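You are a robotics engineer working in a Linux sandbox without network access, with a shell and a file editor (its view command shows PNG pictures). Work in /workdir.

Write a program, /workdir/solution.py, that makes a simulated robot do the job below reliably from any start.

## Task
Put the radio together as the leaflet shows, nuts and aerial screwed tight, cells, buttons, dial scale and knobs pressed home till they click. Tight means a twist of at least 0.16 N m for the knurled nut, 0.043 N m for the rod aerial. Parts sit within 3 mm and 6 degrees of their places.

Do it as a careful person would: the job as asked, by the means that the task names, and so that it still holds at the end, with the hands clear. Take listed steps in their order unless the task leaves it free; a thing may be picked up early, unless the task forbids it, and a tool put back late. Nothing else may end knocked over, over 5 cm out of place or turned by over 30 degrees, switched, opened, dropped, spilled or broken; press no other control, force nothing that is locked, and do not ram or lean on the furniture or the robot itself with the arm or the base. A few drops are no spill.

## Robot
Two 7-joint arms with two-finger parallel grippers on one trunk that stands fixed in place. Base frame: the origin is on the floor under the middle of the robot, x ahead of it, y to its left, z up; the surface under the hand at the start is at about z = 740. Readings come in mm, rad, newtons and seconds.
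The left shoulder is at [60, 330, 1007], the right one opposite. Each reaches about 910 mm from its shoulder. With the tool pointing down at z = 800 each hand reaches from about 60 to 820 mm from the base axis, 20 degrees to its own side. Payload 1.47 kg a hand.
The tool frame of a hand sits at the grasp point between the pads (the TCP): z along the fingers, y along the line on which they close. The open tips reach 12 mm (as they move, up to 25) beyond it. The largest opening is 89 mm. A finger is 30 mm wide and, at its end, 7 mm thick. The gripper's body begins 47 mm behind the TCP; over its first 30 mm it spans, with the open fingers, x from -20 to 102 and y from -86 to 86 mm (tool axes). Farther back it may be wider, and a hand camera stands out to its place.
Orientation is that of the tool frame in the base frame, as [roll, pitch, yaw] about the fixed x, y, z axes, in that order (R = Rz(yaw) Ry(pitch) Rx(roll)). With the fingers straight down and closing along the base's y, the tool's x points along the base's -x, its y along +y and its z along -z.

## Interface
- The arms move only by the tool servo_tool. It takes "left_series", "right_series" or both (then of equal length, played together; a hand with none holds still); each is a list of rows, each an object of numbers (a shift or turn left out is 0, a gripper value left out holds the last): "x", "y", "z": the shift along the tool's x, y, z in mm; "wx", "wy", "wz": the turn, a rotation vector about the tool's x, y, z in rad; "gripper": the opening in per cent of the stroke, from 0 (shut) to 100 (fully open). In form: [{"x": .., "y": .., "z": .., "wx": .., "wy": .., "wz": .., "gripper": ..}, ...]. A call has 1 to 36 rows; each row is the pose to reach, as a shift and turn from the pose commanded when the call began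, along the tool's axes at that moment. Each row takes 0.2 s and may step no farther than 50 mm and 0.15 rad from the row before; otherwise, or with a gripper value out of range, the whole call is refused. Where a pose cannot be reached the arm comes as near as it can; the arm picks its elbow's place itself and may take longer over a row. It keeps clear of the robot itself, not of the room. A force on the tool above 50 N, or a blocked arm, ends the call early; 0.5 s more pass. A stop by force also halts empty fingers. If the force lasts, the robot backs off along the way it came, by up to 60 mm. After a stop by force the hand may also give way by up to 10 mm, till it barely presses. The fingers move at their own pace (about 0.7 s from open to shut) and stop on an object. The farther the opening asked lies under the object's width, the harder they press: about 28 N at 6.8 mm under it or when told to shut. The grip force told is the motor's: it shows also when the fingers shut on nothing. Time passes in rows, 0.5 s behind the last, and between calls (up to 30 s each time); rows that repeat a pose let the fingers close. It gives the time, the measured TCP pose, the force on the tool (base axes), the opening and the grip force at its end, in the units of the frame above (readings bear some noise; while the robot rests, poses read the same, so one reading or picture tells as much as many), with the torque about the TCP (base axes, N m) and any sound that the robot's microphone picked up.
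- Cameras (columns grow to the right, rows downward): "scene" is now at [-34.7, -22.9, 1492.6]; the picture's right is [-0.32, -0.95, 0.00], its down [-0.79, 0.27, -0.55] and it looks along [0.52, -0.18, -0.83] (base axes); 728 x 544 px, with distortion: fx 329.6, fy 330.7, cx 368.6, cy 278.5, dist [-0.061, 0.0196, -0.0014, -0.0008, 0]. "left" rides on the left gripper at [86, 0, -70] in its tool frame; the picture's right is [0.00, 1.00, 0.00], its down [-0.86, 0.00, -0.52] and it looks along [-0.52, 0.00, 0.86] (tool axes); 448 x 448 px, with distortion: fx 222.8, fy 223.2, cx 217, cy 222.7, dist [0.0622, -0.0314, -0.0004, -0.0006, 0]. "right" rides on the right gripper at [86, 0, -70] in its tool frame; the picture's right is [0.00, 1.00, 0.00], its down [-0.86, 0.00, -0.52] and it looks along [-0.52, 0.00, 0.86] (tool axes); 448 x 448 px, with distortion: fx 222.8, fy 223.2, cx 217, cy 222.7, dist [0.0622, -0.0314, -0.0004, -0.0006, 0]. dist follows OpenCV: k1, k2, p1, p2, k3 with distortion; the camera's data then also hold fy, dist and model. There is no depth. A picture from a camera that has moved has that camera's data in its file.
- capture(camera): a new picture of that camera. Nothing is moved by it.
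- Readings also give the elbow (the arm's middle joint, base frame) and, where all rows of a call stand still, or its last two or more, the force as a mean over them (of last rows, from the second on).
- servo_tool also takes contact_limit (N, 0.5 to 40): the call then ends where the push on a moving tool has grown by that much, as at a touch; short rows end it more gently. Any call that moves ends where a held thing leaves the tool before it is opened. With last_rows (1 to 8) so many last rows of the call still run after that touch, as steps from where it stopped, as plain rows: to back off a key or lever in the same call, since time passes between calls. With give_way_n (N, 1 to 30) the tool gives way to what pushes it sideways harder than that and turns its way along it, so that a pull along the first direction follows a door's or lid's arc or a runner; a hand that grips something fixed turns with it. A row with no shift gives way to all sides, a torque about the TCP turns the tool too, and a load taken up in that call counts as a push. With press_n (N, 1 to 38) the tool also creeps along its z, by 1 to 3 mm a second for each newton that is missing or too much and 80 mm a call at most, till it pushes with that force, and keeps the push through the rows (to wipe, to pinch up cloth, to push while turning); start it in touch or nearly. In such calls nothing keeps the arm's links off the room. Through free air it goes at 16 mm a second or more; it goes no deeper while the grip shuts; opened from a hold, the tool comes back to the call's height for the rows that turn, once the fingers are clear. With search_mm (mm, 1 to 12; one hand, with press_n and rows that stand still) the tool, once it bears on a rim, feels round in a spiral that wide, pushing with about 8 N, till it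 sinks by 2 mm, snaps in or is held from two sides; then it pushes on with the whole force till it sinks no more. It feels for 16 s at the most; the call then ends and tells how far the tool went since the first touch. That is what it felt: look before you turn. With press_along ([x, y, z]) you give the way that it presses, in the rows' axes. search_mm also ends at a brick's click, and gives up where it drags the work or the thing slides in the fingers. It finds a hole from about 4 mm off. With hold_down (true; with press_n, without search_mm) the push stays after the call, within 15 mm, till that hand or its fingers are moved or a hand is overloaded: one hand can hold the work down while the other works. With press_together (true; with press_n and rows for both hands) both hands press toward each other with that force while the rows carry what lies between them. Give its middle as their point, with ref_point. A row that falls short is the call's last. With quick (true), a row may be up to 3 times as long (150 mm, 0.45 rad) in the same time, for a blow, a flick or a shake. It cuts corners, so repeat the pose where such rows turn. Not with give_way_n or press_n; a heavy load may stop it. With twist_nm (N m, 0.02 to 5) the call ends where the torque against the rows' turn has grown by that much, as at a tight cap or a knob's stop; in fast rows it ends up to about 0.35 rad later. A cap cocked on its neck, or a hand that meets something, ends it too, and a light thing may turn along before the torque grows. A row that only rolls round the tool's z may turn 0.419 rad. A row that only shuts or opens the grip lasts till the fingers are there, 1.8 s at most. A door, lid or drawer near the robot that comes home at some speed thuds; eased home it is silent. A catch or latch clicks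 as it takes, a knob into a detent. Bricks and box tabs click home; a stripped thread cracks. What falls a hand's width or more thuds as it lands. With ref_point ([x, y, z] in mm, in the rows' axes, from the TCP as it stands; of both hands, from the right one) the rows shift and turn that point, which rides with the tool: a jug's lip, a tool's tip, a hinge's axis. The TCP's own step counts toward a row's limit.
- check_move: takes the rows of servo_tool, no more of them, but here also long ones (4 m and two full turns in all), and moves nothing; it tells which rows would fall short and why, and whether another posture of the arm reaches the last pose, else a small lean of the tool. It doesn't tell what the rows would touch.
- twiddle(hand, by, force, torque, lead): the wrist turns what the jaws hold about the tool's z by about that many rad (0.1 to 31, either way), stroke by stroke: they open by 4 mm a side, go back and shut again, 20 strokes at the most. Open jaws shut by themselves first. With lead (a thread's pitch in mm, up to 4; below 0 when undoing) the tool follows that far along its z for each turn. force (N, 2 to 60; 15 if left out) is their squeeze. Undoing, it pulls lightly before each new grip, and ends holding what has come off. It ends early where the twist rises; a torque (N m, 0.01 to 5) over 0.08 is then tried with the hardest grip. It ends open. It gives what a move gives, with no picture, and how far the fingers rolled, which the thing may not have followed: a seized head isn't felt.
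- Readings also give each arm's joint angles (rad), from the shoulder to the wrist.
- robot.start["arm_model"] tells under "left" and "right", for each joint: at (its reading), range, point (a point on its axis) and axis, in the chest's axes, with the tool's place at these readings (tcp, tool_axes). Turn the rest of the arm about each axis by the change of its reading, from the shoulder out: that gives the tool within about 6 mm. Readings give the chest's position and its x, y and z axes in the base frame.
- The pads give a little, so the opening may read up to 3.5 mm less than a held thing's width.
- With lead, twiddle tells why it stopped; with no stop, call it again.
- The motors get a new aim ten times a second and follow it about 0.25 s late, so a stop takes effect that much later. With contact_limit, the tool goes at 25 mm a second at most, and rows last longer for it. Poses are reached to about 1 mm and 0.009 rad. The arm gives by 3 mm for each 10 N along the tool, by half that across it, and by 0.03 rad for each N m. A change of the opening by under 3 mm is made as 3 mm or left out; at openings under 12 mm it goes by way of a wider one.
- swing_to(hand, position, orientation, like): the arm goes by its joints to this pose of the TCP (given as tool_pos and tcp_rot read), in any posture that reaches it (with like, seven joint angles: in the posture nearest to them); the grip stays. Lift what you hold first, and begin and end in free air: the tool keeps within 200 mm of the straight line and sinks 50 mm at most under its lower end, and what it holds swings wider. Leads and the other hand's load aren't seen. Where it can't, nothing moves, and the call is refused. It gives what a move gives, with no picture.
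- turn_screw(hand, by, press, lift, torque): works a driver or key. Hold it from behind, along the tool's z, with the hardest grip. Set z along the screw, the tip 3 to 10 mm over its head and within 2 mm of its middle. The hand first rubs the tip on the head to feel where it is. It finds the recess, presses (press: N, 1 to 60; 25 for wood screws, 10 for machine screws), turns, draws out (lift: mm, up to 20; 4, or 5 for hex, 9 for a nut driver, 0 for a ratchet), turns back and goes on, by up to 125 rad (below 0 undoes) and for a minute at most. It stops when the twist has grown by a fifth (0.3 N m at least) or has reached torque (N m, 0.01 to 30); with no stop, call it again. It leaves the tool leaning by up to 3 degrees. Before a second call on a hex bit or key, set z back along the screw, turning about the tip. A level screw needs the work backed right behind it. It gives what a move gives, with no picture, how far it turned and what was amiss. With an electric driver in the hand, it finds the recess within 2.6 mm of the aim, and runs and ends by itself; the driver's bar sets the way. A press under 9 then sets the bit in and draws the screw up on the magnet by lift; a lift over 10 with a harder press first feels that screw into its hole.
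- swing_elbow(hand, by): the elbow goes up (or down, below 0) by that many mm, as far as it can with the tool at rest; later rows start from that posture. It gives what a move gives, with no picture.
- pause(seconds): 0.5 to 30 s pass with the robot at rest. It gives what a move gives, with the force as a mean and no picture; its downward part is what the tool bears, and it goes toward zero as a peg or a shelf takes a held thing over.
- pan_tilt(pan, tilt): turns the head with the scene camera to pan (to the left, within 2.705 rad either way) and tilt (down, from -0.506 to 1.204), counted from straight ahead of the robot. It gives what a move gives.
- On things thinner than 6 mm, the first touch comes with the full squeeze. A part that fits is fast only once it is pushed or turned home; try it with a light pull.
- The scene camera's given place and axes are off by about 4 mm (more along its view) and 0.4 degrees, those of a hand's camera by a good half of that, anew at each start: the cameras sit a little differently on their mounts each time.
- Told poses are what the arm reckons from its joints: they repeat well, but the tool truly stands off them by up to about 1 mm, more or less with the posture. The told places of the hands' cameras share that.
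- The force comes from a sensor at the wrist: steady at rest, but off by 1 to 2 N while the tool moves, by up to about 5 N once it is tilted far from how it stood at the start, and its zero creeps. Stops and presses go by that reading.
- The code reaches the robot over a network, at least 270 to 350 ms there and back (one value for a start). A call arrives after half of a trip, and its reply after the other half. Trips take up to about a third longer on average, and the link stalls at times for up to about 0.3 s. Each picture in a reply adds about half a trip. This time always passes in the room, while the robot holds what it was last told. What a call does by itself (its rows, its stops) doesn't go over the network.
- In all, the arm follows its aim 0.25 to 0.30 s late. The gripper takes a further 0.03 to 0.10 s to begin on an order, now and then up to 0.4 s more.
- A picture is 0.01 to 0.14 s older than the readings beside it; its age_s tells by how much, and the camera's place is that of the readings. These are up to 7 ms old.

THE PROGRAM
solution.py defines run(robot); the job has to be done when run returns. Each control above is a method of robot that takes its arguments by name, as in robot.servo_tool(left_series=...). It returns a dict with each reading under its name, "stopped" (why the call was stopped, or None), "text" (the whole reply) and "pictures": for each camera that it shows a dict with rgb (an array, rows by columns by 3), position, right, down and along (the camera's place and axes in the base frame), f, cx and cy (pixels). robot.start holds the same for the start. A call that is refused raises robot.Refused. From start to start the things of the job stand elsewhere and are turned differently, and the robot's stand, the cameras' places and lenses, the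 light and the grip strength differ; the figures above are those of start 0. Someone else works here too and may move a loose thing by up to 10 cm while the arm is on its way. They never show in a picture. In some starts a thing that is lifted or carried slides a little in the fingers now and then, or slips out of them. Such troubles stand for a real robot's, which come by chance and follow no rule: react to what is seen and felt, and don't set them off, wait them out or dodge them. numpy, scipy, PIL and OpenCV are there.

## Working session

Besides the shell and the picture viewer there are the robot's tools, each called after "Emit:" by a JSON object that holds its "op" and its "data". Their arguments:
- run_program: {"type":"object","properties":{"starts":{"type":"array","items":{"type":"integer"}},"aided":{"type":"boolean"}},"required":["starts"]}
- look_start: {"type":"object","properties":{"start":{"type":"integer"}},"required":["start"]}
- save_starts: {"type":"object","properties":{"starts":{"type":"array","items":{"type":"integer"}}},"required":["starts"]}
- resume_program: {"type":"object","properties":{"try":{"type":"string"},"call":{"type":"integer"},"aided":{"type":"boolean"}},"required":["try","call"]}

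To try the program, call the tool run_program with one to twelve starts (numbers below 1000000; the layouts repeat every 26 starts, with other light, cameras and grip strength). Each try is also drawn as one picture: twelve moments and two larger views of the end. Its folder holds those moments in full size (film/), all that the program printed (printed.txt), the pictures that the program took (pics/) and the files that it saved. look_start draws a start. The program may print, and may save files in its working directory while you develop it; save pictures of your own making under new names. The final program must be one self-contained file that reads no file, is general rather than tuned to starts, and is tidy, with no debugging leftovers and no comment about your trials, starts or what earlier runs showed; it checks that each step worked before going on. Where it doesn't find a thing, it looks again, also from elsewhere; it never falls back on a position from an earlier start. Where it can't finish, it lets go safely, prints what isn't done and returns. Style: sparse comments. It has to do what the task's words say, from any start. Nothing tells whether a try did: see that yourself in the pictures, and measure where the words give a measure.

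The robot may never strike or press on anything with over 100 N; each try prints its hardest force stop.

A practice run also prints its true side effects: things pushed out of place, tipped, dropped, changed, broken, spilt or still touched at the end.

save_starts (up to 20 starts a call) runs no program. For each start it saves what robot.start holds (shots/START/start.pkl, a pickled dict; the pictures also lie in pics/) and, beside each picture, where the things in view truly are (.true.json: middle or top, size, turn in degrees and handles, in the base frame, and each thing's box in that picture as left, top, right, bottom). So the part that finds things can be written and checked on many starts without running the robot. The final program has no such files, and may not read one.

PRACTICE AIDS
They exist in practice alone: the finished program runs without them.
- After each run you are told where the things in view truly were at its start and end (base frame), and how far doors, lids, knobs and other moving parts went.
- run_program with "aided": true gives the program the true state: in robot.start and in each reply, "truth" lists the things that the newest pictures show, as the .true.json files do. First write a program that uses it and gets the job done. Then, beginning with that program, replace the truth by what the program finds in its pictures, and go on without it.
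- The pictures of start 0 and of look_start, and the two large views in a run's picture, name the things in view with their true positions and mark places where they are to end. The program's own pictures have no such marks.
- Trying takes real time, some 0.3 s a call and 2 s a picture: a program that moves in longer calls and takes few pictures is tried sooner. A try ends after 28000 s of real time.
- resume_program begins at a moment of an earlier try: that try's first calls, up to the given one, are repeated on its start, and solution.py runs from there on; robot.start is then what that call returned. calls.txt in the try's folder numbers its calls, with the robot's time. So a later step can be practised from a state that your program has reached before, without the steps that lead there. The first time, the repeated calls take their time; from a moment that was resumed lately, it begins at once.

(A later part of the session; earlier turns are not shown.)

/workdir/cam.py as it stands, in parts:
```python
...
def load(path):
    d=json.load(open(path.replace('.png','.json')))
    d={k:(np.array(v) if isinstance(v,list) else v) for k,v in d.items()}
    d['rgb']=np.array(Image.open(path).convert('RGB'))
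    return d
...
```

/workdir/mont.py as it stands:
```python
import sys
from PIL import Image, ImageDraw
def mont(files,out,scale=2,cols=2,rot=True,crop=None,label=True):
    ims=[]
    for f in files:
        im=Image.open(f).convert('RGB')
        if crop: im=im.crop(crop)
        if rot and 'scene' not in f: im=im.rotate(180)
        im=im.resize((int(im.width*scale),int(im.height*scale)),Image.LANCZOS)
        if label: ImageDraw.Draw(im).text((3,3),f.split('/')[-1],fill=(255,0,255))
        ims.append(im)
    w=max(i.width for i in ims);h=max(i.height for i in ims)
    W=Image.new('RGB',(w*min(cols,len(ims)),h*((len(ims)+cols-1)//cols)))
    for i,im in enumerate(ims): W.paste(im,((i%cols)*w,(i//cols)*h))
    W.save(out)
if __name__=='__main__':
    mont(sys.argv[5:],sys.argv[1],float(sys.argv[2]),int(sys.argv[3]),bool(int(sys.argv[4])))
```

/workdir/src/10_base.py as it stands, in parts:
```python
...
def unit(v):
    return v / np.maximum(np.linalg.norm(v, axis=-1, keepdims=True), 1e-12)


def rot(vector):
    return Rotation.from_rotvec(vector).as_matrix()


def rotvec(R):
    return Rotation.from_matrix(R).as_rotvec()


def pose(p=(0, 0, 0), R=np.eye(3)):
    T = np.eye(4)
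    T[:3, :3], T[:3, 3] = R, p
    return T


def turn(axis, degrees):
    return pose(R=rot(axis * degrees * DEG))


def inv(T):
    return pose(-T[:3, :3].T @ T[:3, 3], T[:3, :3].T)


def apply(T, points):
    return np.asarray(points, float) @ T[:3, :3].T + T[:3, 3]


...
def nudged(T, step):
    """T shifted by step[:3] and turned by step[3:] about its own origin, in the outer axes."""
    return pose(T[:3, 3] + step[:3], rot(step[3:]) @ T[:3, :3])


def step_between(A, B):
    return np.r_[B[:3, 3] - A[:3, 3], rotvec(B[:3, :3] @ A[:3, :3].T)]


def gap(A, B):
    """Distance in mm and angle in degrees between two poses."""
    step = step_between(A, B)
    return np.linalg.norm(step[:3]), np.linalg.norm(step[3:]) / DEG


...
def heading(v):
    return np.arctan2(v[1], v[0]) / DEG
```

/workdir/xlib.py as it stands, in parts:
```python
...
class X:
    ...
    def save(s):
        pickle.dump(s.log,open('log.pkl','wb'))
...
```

View /workdir/tmp/a.png

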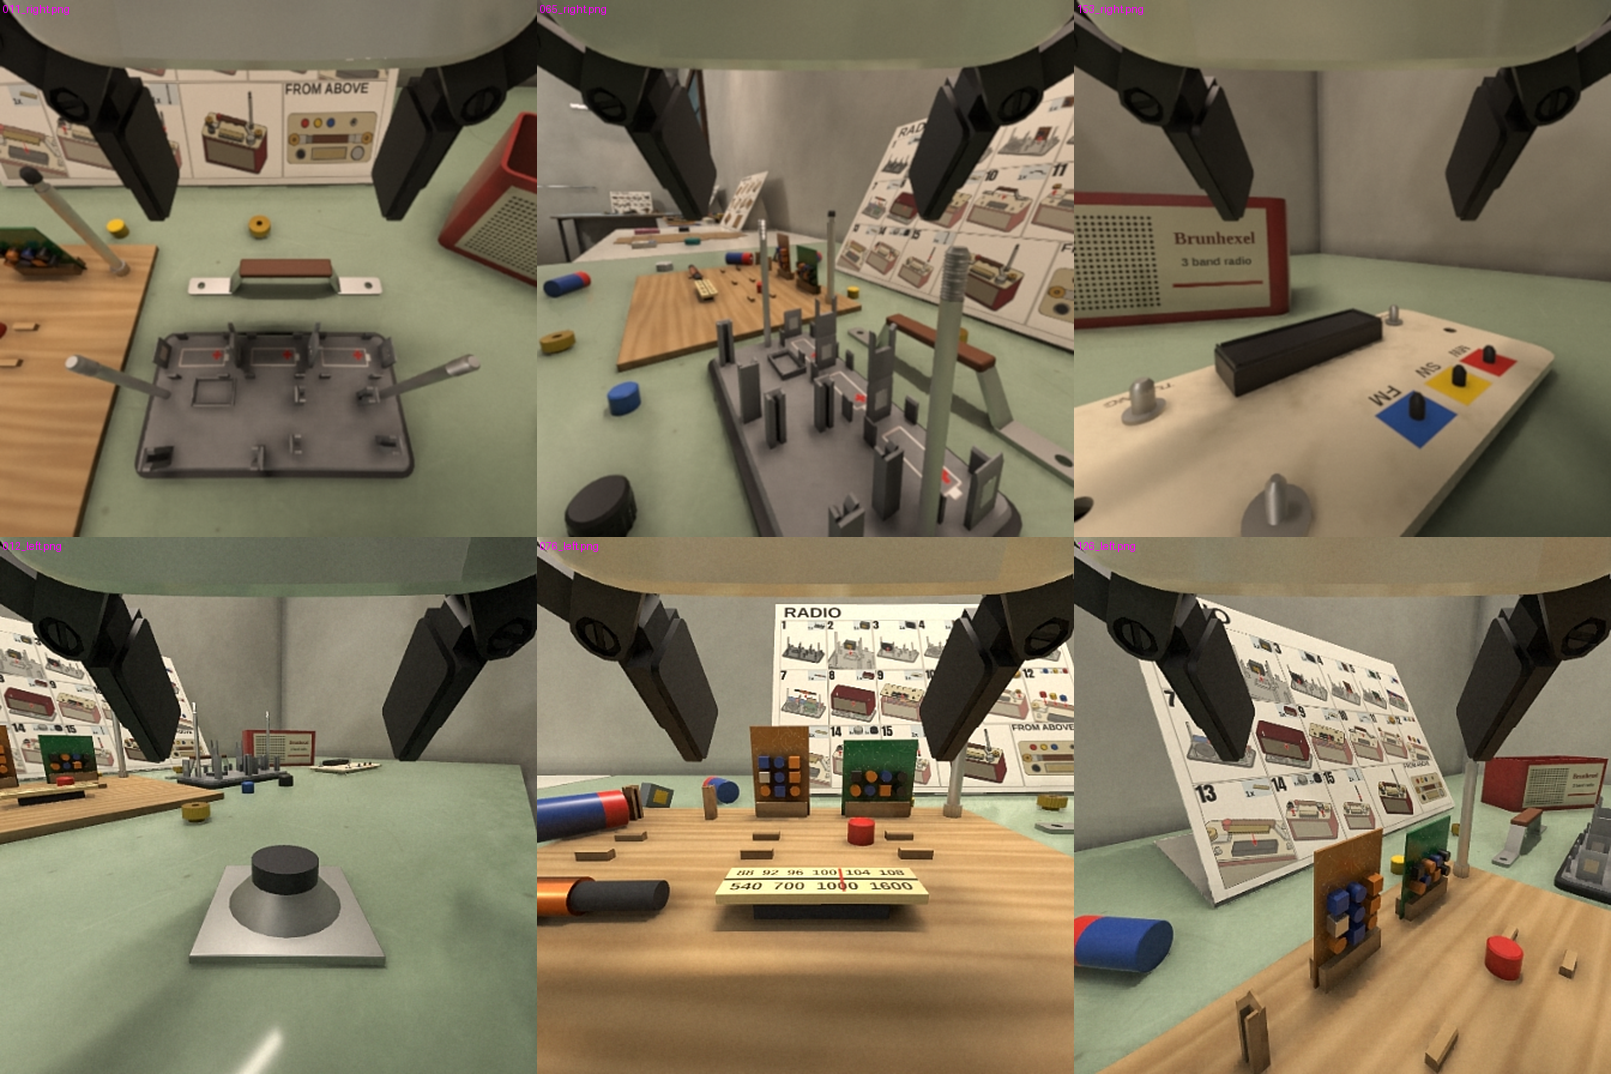

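```bash
cd /workdir && cat e5.py | head -70; cut -c1-220 runs/008_start0/printed.txt | head -90; grep -c . runs/007_start0/calls.txt; grep -B1 -A1 swing runs/007_start0/calls.txt | cut -c1-200 | head -20
```

```text
def run(robot):
    x=X(robot)
    h='right'
    x.move(h,[450,-300,950],DOWN,hold=2)
    p0,R0=x.pose(h)
    def rel(d,w=(0,0,0),n=1,hold=1,**k):
        rows=[dict(zip(('x','y','z','wx','wy','wz'),map(float,np.r_[d,w]*(i+1)/n))) for i in range(n)]
        r=x.call('servo_tool',right_series=rows+[rows[-1]]*hold,**k)
        p,R=x.pose(h)
        print(d,w,n,hold,'->',np.round(R0.T@(p-p0),1),np.round(Rot.from_matrix(R0.T@R).as_rotvec(),3),r['right_force'],r['clock'])
    for i in range(3): rel([0,0,0])
    for i in range(6): rel([0.3,0,0])
    for i in range(6): rel([0,-0.3,0])
    rel([-1.8,1.8,0])
    for i in range(5): rel([0,0,0.5])
    rel([0,0,-2.5])
    for i in range(3): rel([0,0,0],[0.003,0,0])
    rel([0,0,0],[-0.009,0,0])
    for i in range(3):
        rel([0,0,30],n=2); rel([0,0,-30],n=2)
    for i in range(2):
        rel([0,0,30],n=10,hold=3); rel([0,0,-30],n=10,hold=3)
    for i in range(2):
        rel([100,0,0],n=3,hold=0); rel([-100,0,0],n=3,hold=0)
    rel([0,0,10],contact_limit=3); rel([0,0,-10])
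    # gripper shape, seen by the left camera
    P=np.array([420,-60,960.])
    x.move('left',[350,300,1000],DOWN)
    Rl=rz(np.radians(-90))@ry(np.radians(-59))@DOWN
    c=P+[0,230,25]
    x.move('left',c-Rl@CAM,Rl)
    for yaw in (90,0):
        x.move(h,P,rz(np.radians(yaw))@DOWN,hold=2)
        for g in (100,28,0):
            r=x.call('servo_tool',right_series=[{'gripper':g}]*2); print(g,r['right_gripper_width'],r['right_grasp_force'],r['clock'])
            x.call('capture',camera='left'); x.call('capture',camera='right')
    for g in (5,10,12,15,20,40,60,80,78,76):
        r=x.call('servo_tool',right_series=[{'gripper':g}]); print(g,r['right_gripper_width'],r['right_grasp_force'],r['clock'])
    x.save()
move right [ 450 -300  950] err [ 0.1 -0.1 -0.1] [-0.    -0.     0.002] None [] 2.1 [1.463, -0.763, -1.159, 2.295, -0.717, 1.297, -2.475]
[0, 0, 0] (0, 0, 0) 1 1 -> [-0.   0.1 -0.1] [0. 0. 0.] [0.2, 0.3, -0.6] 3.4
[0, 0, 0] (0, 0, 0) 1 1 -> [-0.   0.1 -0.1] [0. 0. 0.] [0.2, 0.3, -0.6] 4.6
[0, 0, 0] (0, 0, 0) 1 1 -> [-0.   0.1 -0.1] [0. 0. 0.] [0.3, 0.3, -0.6] 5.9
[0.3, 0, 0] (0, 0, 0) 1 1 -> [-0.   0.1 -0.1] [0. 0. 0.] [0.1, 0.3, -0.7] 7.2
[0.3, 0, 0] (0, 0, 0) 1 1 -> [ 1.   0.3 -0.1] [0. 0. 0.] [0.2, 0.3, -0.6] 8.4
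[0.3, 0, 0] (0, 0, 0) 1 1 -> [ 1.   0.3 -0.1] [0. 0. 0.] [0.1, 0.2, -0.5] 9.7
[0.3, 0, 0] (0, 0, 0) 1 1 -> [ 1.   0.3 -0.1] [0. 0. 0.] [0.3, 0.3, -0.3] 11.1
[0.3, 0, 0] (0, 0, 0) 1 1 -> [ 1.   0.3 -0.1] [0. 0. 0.] [0.2, 0.4, -0.5] 12.3
[0.3, 0, 0] (0, 0, 0) 1 1 -> [1.9 0.7 0.1] [-0.002 -0.    -0.   ] [0.2, 0.2, -0.3] 13.6
[0, -0.3, 0] (0, 0, 0) 1 1 -> [ 2.1 -0.2  0.1] [0. 0. 0.] [0.0, 0.5, -0.5] 14.9
[0, -0.3, 0] (0, 0, 0) 1 1 -> [ 2.1 -0.2  0.1] [0. 0. 0.] [0.0, 0.3, -0.6] 16.1
[0, -0.3, 0] (0, 0, 0) 1 1 -> [ 2.1 -0.2  0.1] [0. 0. 0.] [-0.1, 0.4, -0.5] 17.4
[0, -0.3, 0] (0, 0, 0) 1 1 -> [ 2.1 -0.2  0.1] [0. 0. 0.] [0.0, 0.5, -0.6] 18.6
[0, -0.3, 0] (0, 0, 0) 1 1 -> [ 1.5 -1.6  0. ] [-0.002 -0.    -0.   ] [-0.1, 0.2, -0.2] 19.9
[0, -0.3, 0] (0, 0, 0) 1 1 -> [ 1.6 -1.5  0. ] [0. 0. 0.] [0.0, 0.2, -0.1] 21.1
[-1.8, 1.8, 0] (0, 0, 0) 1 1 -> [-0.2 -0.1  0. ] [0. 0. 0.] [-0.3, 0.1, -0.3] 22.4
[0, 0, 0.5] (0, 0, 0) 1 1 -> [-0.1 -0.   0. ] [0. 0. 0.] [-0.1, 0.1, -0.2] 23.7
[0, 0, 0.5] (0, 0, 0) 1 1 -> [-0.1 -0.2  1.3] [0. 0. 0.] [0.0, 0.1, -0.4] 24.9
[0, 0, 0.5] (0, 0, 0) 1 1 -> [-0.1 -0.3  1.2] [0. 0. 0.] [0.2, 0.0, -0.3] 26.2
[0, 0, 0.5] (0, 0, 0) 1 1 -> [ 0.  -0.1  2. ] [0. 0. 0.] [0.1, 0.4, -0.7] 27.4
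[0, 0, 0.5] (0, 0, 0) 1 1 -> [ 0.  -0.2  2. ] [0. 0. 0.] [0.1, 0.6, -0.7] 28.7
[0, 0, -2.5] (0, 0, 0) 1 1 -> [-0.1 -0.   0. ] [-0.002 -0.    -0.   ] [0.4, 0.0, -0.7] 30.0
[0, 0, 0] [0.003, 0, 0] 1 1 -> [-0.1 -0.   0. ] [0. 0. 0.] [0.4, 0.1, -0.6] 31.2
[0, 0, 0] [0.003, 0, 0] 1 1 -> [-0.1 -0.   0. ] [0. 0. 0.] [0.3, 0.1, -0.6] 32.5
[0, 0, 0] [0.003, 0, 0] 1 1 -> [-0.2  0.1 -0. ] [ 0.006  0.002 -0.   ] [0.5, 0.3, -0.1] 33.7
[0, 0, 0] [-0.009, 0, 0] 1 1 -> [-0.1  0.1 -0. ] [-0.002 -0.    -0.   ] [0.4, 0.0, -0.4] 35.0
[0, 0, 30] (0, 0, 0) 2 1 -> [ 0.2  0.9 29.8] [ 0. -0. -0.] [0.4, 0.4, 0.1] 36.4
[0, 0, -30] (0, 0, 0) 2 1 -> [ 0.2 -0.1 -0.5] [-0.002 -0.    -0.   ] [-0.2, 0.0, -0.3] 37.9
[0, 0, 30] (0, 0, 0) 2 1 -> [-0.   0.4 29.5] [ 0. -0. -0.] [0.1, 0.1, -0.1] 39.4
[0, 0, -30] (0, 0, 0) 2 1 -> [ 0.2  0.5 -0.2] [-0.002 -0.    -0.   ] [-0.3, -0.2, -0.1] 40.8
[0, 0, 30] (0, 0, 0) 2 1 -> [ 0.6  0.2 30.1] [ 0. -0. -0.] [-0.2, 0.0, 0.2] 42.3
[0, 0, -30] (0, 0, 0) 2 1 -> [ 0.4 -0.1 -0.8] [-0.002 -0.    -0.   ] [-0.1, -0.2, -0.3] 43.8
[0, 0, 30] (0, 0, 0) 10 3 -> [ 0.4  0.4 29.2] [ 0. -0. -0.] [0.0, 0.1, 0.1] 47.2
[0, 0, -30] (0, 0, 0) 10 3 -> [ 0.4  0.5 -0.2] [ 0. -0. -0.] [0.4, 0.0, -0.2] 50.7
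[0, 0, 30] (0, 0, 0) 10 3 -> [ 0.1  0.8 29.7] [ 0. -0. -0.] [-0.3, 0.2, -0.2] 54.1
[0, 0, -30] (0, 0, 0) 10 3 -> [ 0.2  0.  -0.1] [ 0. -0. -0.] [-0.1, -0.1, -0.3] 57.6
[100, 0, 0] (0, 0, 0) 3 0 -> [100.5   0.6  -0.6] [-0.001 -0.005 -0.   ] [0.1, 0.2, -0.4] 59.0
[-100, 0, 0] (0, 0, 0) 3 0 -> [-0.6  0.3 -0. ] [-0.001  0.003  0.   ] [0.3, 0.7, -0.2] 60.5
[100, 0, 0] (0, 0, 0) 3 0 -> [100.1   0.6  -0.3] [ 0.    -0.006  0.   ] [-0.2, 0.0, -0.5] 61.9
[-100, 0, 0] (0, 0, 0) 3 0 -> [-0.2 -0.7  0. ] [ 0.     0.003 -0.   ] [0.3, 0.1, -0.1] 63.3
[0, 0, 10] (0, 0, 0) 1 1 -> [0.1 0.3 9.6] [0. 0. 0.] [0.3, 0.2, -0.4] 64.8
[0, 0, -10] (0, 0, 0) 1 1 -> [ 0.4  0.4 -0.6] [-0.002 -0.    -0.   ] [0.3, -0.1, -0.3] 66.1
move left [ 350  300 1000] err [-0.1  0.1  0. ] [-0.004  0.    -0.   ] None [] 68.7 [0.553, -0.698, -0.358, 2.508, -0.232, 1.306, -2.805]
move left [ 420.    65.7 1022.7] err [-13.8  43.5  -4.4] [0.165 0.159 0.284] None [] 72.6 [1.957, -2.019, -1.044, 2.525, -1.328, 1.386, -3.06]
move right [420. -60. 960.] err [  1.  -10.7  -0.4] [ 0.005  0.001 -0.072] None [] 76.4 [2.782, -1.817, -0.853, 2.009, -1.503, 2.316, -3.058]
100 88.8 0.0 77.6
28 24.8 0.0 80.5
0 0.0 22.5 83.0
move right [420. -60. 960.] err [ 0.1 -0.7 -0.4] [-0.007 -0.     0.002] None [] 88.0 [2.641, -1.566, -1.045, 1.995, -1.332, 2.049, -1.588]
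100 88.8 0.0 89.8
28 24.8 0.1 92.7
0 0.0 21.9 95.5
5 4.1 0.1 97.7
10 8.1 0.0 98.9
12 10.8 0.0 100.6
15 14.0 0.1 101.6
20 18.1 0.1 102.7
40 35.9 0.1 104.0
60 52.9 0.1 105.2
80 70.7 0.0 106.5
78 70.7 0.1 107.5
76 68.0 0.1 108.6
119
42 67.7 s check_move
43 71.7 s swing_to
44 74.2 s servo_tool
--
62 100.8 s check_move
63 103.8 s swing_to
64 106.1 s servo_tool
--
67 108.7 s check_move
68 112.7 s swing_to
69 115.2 s servo_tool
--
83 133.4 s check_move
84 139.1 s swing_to
85 141.4 s servo_tool
--
88 144.0 s check_move
89 148.7 s swing_to
90 150.9 s servo_tool
```

```bash
cd /workdir && ls runs/008_start0/pics | grep png | tr '\n' ' '; cat runs/008_start0/pics/000_left.json; f=$(ls runs/008_start0/pics/*_left.png | tail -n 6 | tr '\n' ' '); python3 mont.py tmp/a.png 1 3 1 $f; python3 - <<'E'
import pickle
from PIL import Image
import numpy as np
ims=[np.array(Image.open(f'shots/{s}/pics/000_right.png').convert('RGB').resize((200,200)))[::-1,::-1] for s in range(24)]
Image.fromarray(np.vstack([np.hstack(ims[i*8:i*8+8]) for i in range(3)])).save('tmp/b.png')
E
```

```text
000_left.png 000_right.png 000_scene.png 061_left.png 062_right.png 064_left.png 065_right.png 068_left.png 069_right.png 073_left.png 074_right.png 076_left.png 077_right.png 080_left.png 081_right.png {"position": [233.3, 29.0, 1209.2], "right": [-0.0002, 1.0, -0.0021], "down": [0.8559, 0.0013, 0.5172], "along": [0.5172, -0.0017, -0.8559], "f": 222.8, "cx": 217.0, "cy": 222.7, "fy": 223.2, "dist": [0.0622, -0.0314, -0.0004, -0.0006, 0], "model": "radial", "age_s": 0.05}
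```

View /workdir/tmp/a.png

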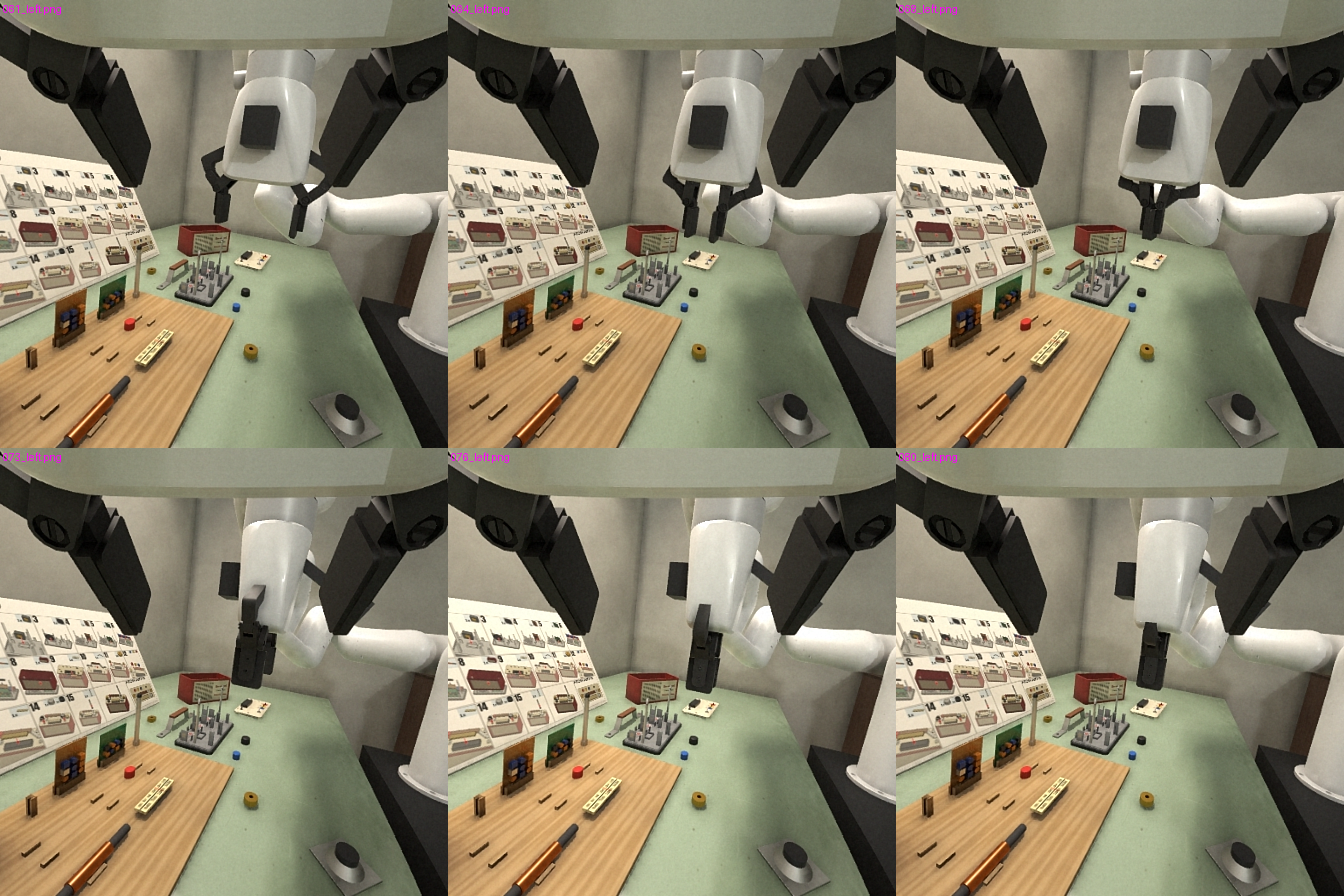

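View /workdir/tmp/b.png

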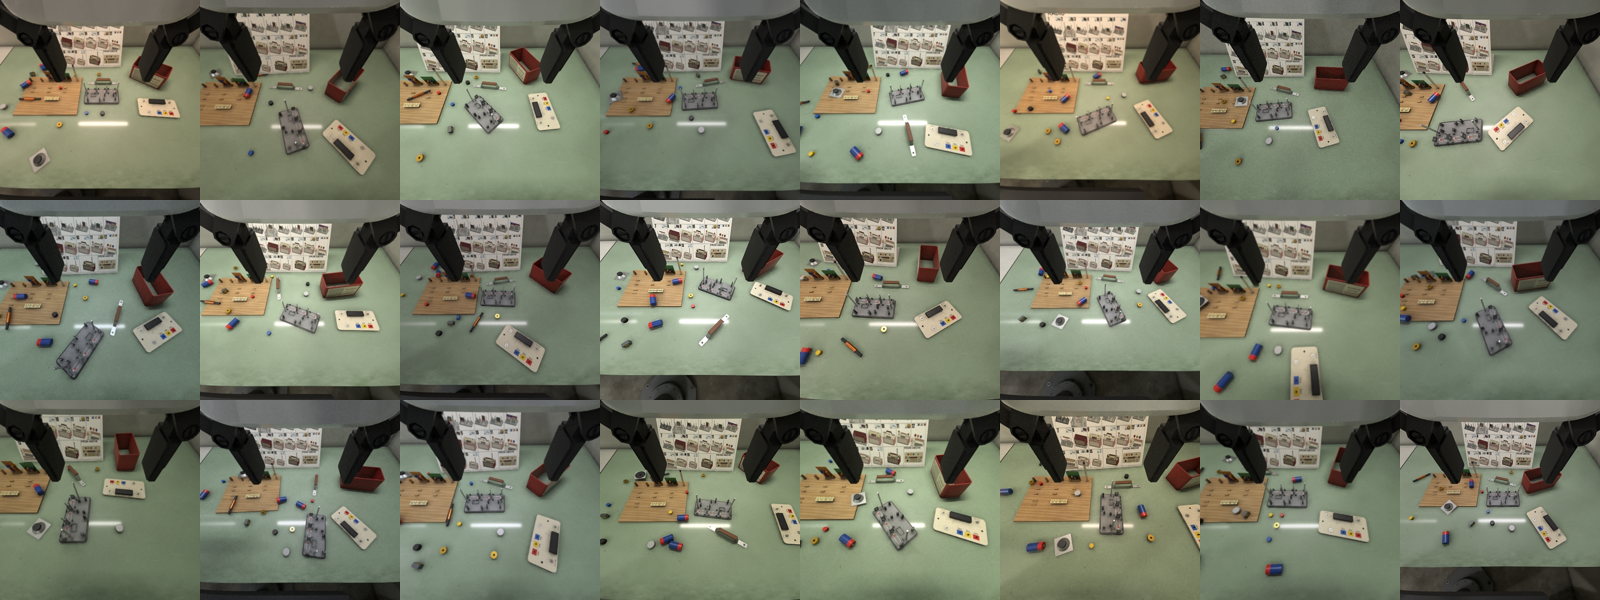

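```bash
cd /workdir && cat > src/40_arm.py <<'E'
# ---------------------------------------------------------------- arms

DOWN = np.diag([1.0, -1, -1])
MOUNT = pose((86, 0, -70), np.array([[0, -0.8558, -0.5173], [1, 0, 0], [0, -0.5173, 0.8558]]))
STROKE = 88.8
ROW_KEYS = ('x', 'y', 'z', 'wx', 'wy', 'wz')


class Trouble(Exception):
    """A step did not work out and has to be looked at again."""


def tool_pose(p, azimuth=0, pitch=0):
    """Fingers down, the camera toward the azimuth, and the fingers pitched that way."""
    return pose(p) @ turn(Z, azimuth) @ turn(Y, -pitch) @ pose(R=DOWN)


def between(A, B, step=10.0, angle=0.1):
    """The poses of a straight move, without the first."""
    move = step_between(A, B)
    n = max(1, int(np.ceil(max(np.linalg.norm(move[:3]) / step, np.linalg.norm(move[3:]) / angle))))
    return [nudged(A, move * (i + 1) / n) for i in range(n)]


class Arm:
    def __init__(self, robot, side):
        self.robot, self.side = robot, side
        start = robot.start
        model, chest = start['arm_model'][side], pose(start['chest position'], np.transpose(start['chest axes']))
        self.axes, self.points = unit(np.array(model['axis']) @ chest[:3, :3].T), apply(chest, model['point'])
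        self.at, self.limits = np.array(model['at']), np.transpose(model['range'])
        self.tool_at = chest @ pose(model['tcp'], rot(rotvec(np.transpose(model['tool_axes']))))
        self.shoulder = self.points[0]
        self.mount = np.eye(4)
        self.held = None
        self.read(start)
        self.aim = self.tool

    def read(self, reply):
        self.joints = np.array(reply[self.side + '_joint angles'])
        self.tool = pose(reply[self.side + '_tool_pos'], Rotation.from_euler('xyz', reply[self.side + '_tcp_rot']).as_matrix())
        self.force, self.width = np.array(reply[self.side + '_force']), reply[self.side + '_gripper_width']
        self.squeeze = reply[self.side + '_grasp_force']
        return reply

    def forward(self, joints):
        """Tool poses, joint axes and points on them, for rows of joint angles."""
        R, p, axes, points = np.tile(np.eye(3), (len(joints), 1, 1)), np.zeros((len(joints), 3)), [], []
        for axis, point, angle in zip(self.axes, self.points, (joints - self.at).T):
            axes.append(R @ axis)
            points.append(R @ point + p)
            R = R @ rot(angle[:, None] * axis)
            p = points[-1] - R @ point
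        moved = np.tile(np.eye(4), (len(joints), 1, 1))
        moved[:, :3, :3], moved[:, :3, 3] = R, p
        return moved @ self.tool_at, np.stack(axes, 1), np.stack(points, 1)

    def solve(self, targets, near=None):
        """Elbow-up joint angles for tool poses, and how strained each posture is (inf: out of reach)."""
        targets = np.reshape(targets, (-1, 4, 4))
        rest, pull = np.array([0, 0.1, 0, 1.5, 0, 1.4, 0]), np.array([0.05, 0.3, 1, 0.3, 1, 0.3, 0.1]) ** 2
        low, high = self.limits[0] + 0.3, self.limits[1] - 0.3
        high[3] = 2.4
        q = np.tile(rest if near is None else near, (len(targets), 1))
        if near is None:
            wrist = targets[:, :3, 3] - 247 * targets[:, :3, 2] - self.shoulder
            q[:, 0] = np.arctan2(wrist[:, 1], wrist[:, 0]) * np.sign(self.axes[0, 2])
            tool, axes, _ = self.forward(q)
            a, b = tool[:, :3, 0], targets[:, :3, 0] + targets[:, :3, 2] * (targets[:, 2, 0] / (1 - targets[:, 2, 2] + 1e-6))[:, None]
            q[:, 6] = np.arctan2((np.cross(a, b) * axes[:, 6]).sum(1), (a * b).sum(1))
        for _ in range(30):
            tool, axes, points = self.forward(q)
            miss = np.c_[targets[:, :3, 3] - tool[:, :3, 3], 200 * rotvec(targets[:, :3, :3] @ tool[:, :3, :3].transpose(0, 2, 1))]
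            Jt = np.concatenate([np.cross(axes, tool[:, None, :3, 3] - points), 200 * axes], 2)
            over = q - np.clip(q, low, high)
            stiffness = pull + 100 * (over != 0) + 2 + 0.3 * (miss ** 2).sum(1, keepdims=True)
            H = Jt @ Jt.transpose(0, 2, 1) + stiffness[:, None] * np.eye(7)
            step = np.linalg.solve(H, Jt @ miss[..., None] - (pull * (q - rest) + 100 * over)[..., None])[..., 0]
            q = q + step / np.maximum(np.abs(step).max(1, keepdims=True) / 0.35, 1)
        strain = (pull * (q - rest) ** 2).sum(1) + 30 * (over ** 2).sum(1)
        return q, np.where((np.linalg.norm(miss, axis=1) < 1.5) & (np.abs(over).max(1) < 0.17), strain, np.inf)

    def call(self, name, **arguments):
        """A call after which the commanded pose is only known from the reading."""
        reply = self.read(getattr(self.robot, name)(**arguments))
        self.aim = self.tool
        return reply

    def servo(self, poses, opening=None, **options):
        """Plays tool poses as rows and returns the last reply."""
        for first in range(0, len(poses), 36):
            chunk, back = poses[first:first + 36], inv(self.aim)
            rows = [dict(zip(ROW_KEYS, step_between(np.eye(4), back @ T).tolist())) for T in chunk]
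            if opening is not None:
                rows[0]['gripper'] = float(np.clip(100 * opening / STROKE, 0, 100))
            reply = self.call('servo_tool', **{self.side + '_series': rows}, **options)
            if reply['stopped']:
                break
            if 'press_n' not in options and gap(self.tool, chunk[-1])[0] < 1.3:
                self.aim = chunk[-1]
        return reply

    def swing(self, target, like):
        try:
            reply = self.call('swing_to', hand=self.side, position=target[:3, 3].tolist(), like=like.tolist(),
                              orientation=Rotation.from_matrix(target[:3, :3]).as_euler('xyz').tolist())
        except self.robot.Refused as refusal:
            raise Trouble(f'the {self.side} arm cannot swing there: {refusal}')
        if gap(self.tool, target)[0] < 1.3:
            self.aim = target
        return reply
E
cat > devlog.py <<'E'


# ================================================================ development harness
import pickle as _pickle, time as _time, traceback as _tb
np.set_printoptions(precision=1, suppress=True, linewidth=200)


class _Log:
    def __init__(s, robot):
        s._r, s.start, s.Refused, s.log, s.n = robot, robot.start, robot.Refused, [], 0

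    def __getattr__(s, name):
        def call(**k):
            t = _time.time(); s.n += 1
            try:
                r = getattr(s._r, name)(**k)
            except s.Refused as e:
                s.log.append((name, k, 'refused: ' + str(e), 0)); print(f'  [{s.n}] {name} REFUSED {e}'); raise
            q = {a: b for a, b in r.items() if a != 'pictures'}
            q['pictures'] = {c: {a: (cv2.imencode('.png', b)[1] if a == 'rgb' else b) for a, b in p.items()} for c, p in r.get('pictures', {}).items()}
            s.log.append((name, k, q, _time.time() - t))
            return r
        return call


_run = run


def run(robot):
    global LOG
    LOG = _Log(robot); t = _time.time(); c = _time.process_time()
    try:
        _run(LOG)
    except Exception:
        print(_tb.format_exc())
    finally:
        print('real', round(_time.time() - t), 'cpu', round(_time.process_time() - c), 'calls', LOG.n, 'in calls', round(sum(l[3] for l in LOG.log)))
        _pickle.dump(({a: b for a, b in robot.start.items() if a != 'pictures'}, LOG.log), open('log.pkl', 'wb'))
E
cat > e6.py <<'E'
def run(robot):
    arms = {s: Arm(robot, s) for s in ('left', 'right')}
    def go(a, T):
        q, c = a.solve(T)
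        r = a.swing(T, q[0])
        print(a.side, T[:3, 3], np.round(q[0], 2).tolist(), round(c[0], 2), 'got', np.abs(a.joints - q[0]).max().round(2), np.round(gap(a.tool, T), 2).tolist(), r['clock'], r['stopped'])
    L, R = arms['left'], arms['right']
    go(L, tool_pose((300, 430, 1080), 20))
    for a, ys in ((R, (-160, -400, -640)), (L, (200, -20))):
        for k, y in enumerate(ys):
            for T in [tool_pose((420, y, 990)), tool_pose((530, y, 970), 0, 31)][::1 - 2 * (k % 2)]:
                go(a, T); robot.capture(camera=a.side)
E
cat src/10_base.py src/40_arm.py e6.py devlog.py > solution.py
cat > t1.py <<'E'
import pickle,time
exec(open('solution.py').read())
class R: start=pickle.load(open('shots/0/start.pkl','rb'))
np.set_printoptions(precision=2)
for s in ('left','right'):
    a=Arm(R,s); sg=1 if s=='left' else -1
    Ts=[tool_pose((500,sg*300,800),az) for az in range(-180,180,30)]+[tool_pose((x,sg*330,760),0,p) for x,p in ((250,0),(750,0),(770,0),(790,0),(850,30),(880,30),(900,45))]+[tool_pose((700,sg*300,800),az) for az in (160,170,180,190)]
    t=time.time();q,c=a.solve(Ts);print(time.time()-t)
    if s=='right':
        for T,qq,cc in zip(Ts,q,c): print(T[:3,3],round(heading(T[:3,0])),qq,cc.round(2))
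    else: print(c)
E
python3 t1.py
```

```text
0.019827842712402344
[1.19 0.19 0.16 0.15 0.13 0.12 0.12 0.13 0.14 0.15 0.17 0.19  inf 0.11 0.15  inf 0.2  0.24 0.31 0.18 0.6  0.96 0.32]
0.018285512924194336
[ 500. -300.  800.] -180 [-0.84  0.31  0.9   2.33 -0.41  0.65 -2.78] 1.19
[ 500. -300.  800.] -150 [ 0.07  0.19 -0.01  2.35  0.    0.6   2.68] 0.19
[ 500. -300.  800.] -120 [ 0.07  0.19 -0.    2.35  0.    0.6   2.16] 0.17
[ 500. -300.  800.] -90 [ 0.07  0.19 -0.    2.35  0.    0.6   1.64] 0.15
[ 500. -300.  800.] -60 [ 0.07  0.19 -0.    2.35  0.    0.6   1.11] 0.14
[ 500. -300.  800.] -30 [ 0.07  0.19 -0.    2.35  0.    0.6   0.59] 0.13
[ 500. -300.  800.] 0 [ 0.07  0.19 -0.    2.35 -0.    0.6   0.07] 0.12
[ 500. -300.  800.] 30 [ 0.07  0.19  0.    2.35 -0.    0.6  -0.46] 0.12
[ 500. -300.  800.] 60 [ 0.07  0.19  0.    2.35 -0.    0.6  -0.98] 0.13
[ 500. -300.  800.] 90 [ 0.06  0.19  0.    2.35 -0.    0.6  -1.5 ] 0.15
[ 500. -300.  800.] 120 [ 0.06  0.19  0.    2.35 -0.    0.6  -2.03] 0.16
[ 500. -300.  800.] 150 [ 0.06  0.19  0.01  2.35 -0.    0.6  -2.55] 0.19
[ 250. -330.  760.] 0 [ 0.87 -1.35 -1.5   3.1  -1.49  1.36  0.83] inf
[ 750. -330.  760.] 0 [-0.    1.03  0.    1.06  0.    1.04 -0.  ] 0.11
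[ 770. -330.  760.] 0 [-0.    1.16  0.    0.83  0.    1.15 -0.  ] 0.15
[ 790. -330.  760.] 0 [-0.    1.56 -0.    0.09  0.    1.48 -0.  ] inf
[ 850. -330.  760.] 0 [-0.    1.11  0.    1.14  0.    0.37 -0.  ] 0.2
[ 880. -330.  760.] 0 [-0.    1.28  0.    0.82  0.    0.52 -0.  ] 0.24
[ 900. -330.  760.] 0 [-0.    1.3  -0.    0.95  0.    0.11  0.  ] 0.31
[ 700. -300.  800.] 160 [ 0.04  0.76  0.01  1.43 -0.01  0.95 -2.74] 0.13
[ 700. -300.  800.] 170 [-0.19  0.79  0.32  1.42 -0.28  0.97 -2.77] 0.32
[ 700. -300.  800.] 180 [-0.42  0.89  0.67  1.4  -0.59  1.05 -2.78] 0.96
[ 700. -300.  800.] -170 [ 0.41  0.84 -0.51  1.41  0.44  1.01  2.77] 0.6
```

```bash
cd /workdir && sed -i 's/        high\[3\] = 2.4/        low[3] = 0.65/; s/np.array(\[0, 0.1, 0, 1.5, 0, 1.4, 0\])/np.array([0, 0.3, 0, 1.8, 0, 1.0, 0])/' src/40_arm.py && cat src/10_base.py src/40_arm.py e6.py devlog.py > solution.py && python3 t1.py | tail -13
```

```text
[ 500. -300.  800.] 120 [ 0.06  0.19  0.    2.35 -0.    0.6  -2.03] 0.08
[ 500. -300.  800.] 150 [ 0.06  0.19  0.01  2.35 -0.    0.6  -2.55] 0.11
[ 250. -330.  760.] 0 [ 0.79 -0.98 -1.34  3.12 -1.32  0.98  0.77] inf
[ 750. -330.  760.] 0 [-0.    1.03  0.    1.06  0.    1.04 -0.  ] 0.1
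[ 770. -330.  760.] 0 [-0.    1.16  0.    0.83  0.    1.15 -0.  ] 0.15
[ 790. -330.  760.] 0 [-0.    1.34 -0.    0.5   0.    1.29 -0.  ] inf
[ 850. -330.  760.] 0 [-0.    1.11  0.    1.14  0.    0.37 -0.  ] 0.13
[ 880. -330.  760.] 0 [-0.    1.28  0.    0.82  0.    0.52 -0.  ] 0.19
[ 900. -330.  760.] 0 [-0.    1.3  -0.    0.95  0.    0.11  0.  ] 0.23
[ 700. -300.  800.] 160 [ 0.04  0.76  0.01  1.43 -0.01  0.95 -2.74] 0.11
[ 700. -300.  800.] 170 [-0.19  0.79  0.32  1.42 -0.28  0.97 -2.77] 0.3
[ 700. -300.  800.] 180 [-0.42  0.89  0.67  1.4  -0.59  1.05 -2.78] 0.93
[ 700. -300.  800.] -170 [ 0.41  0.84 -0.51  1.41  0.44  1.01  2.77] 0.58
```

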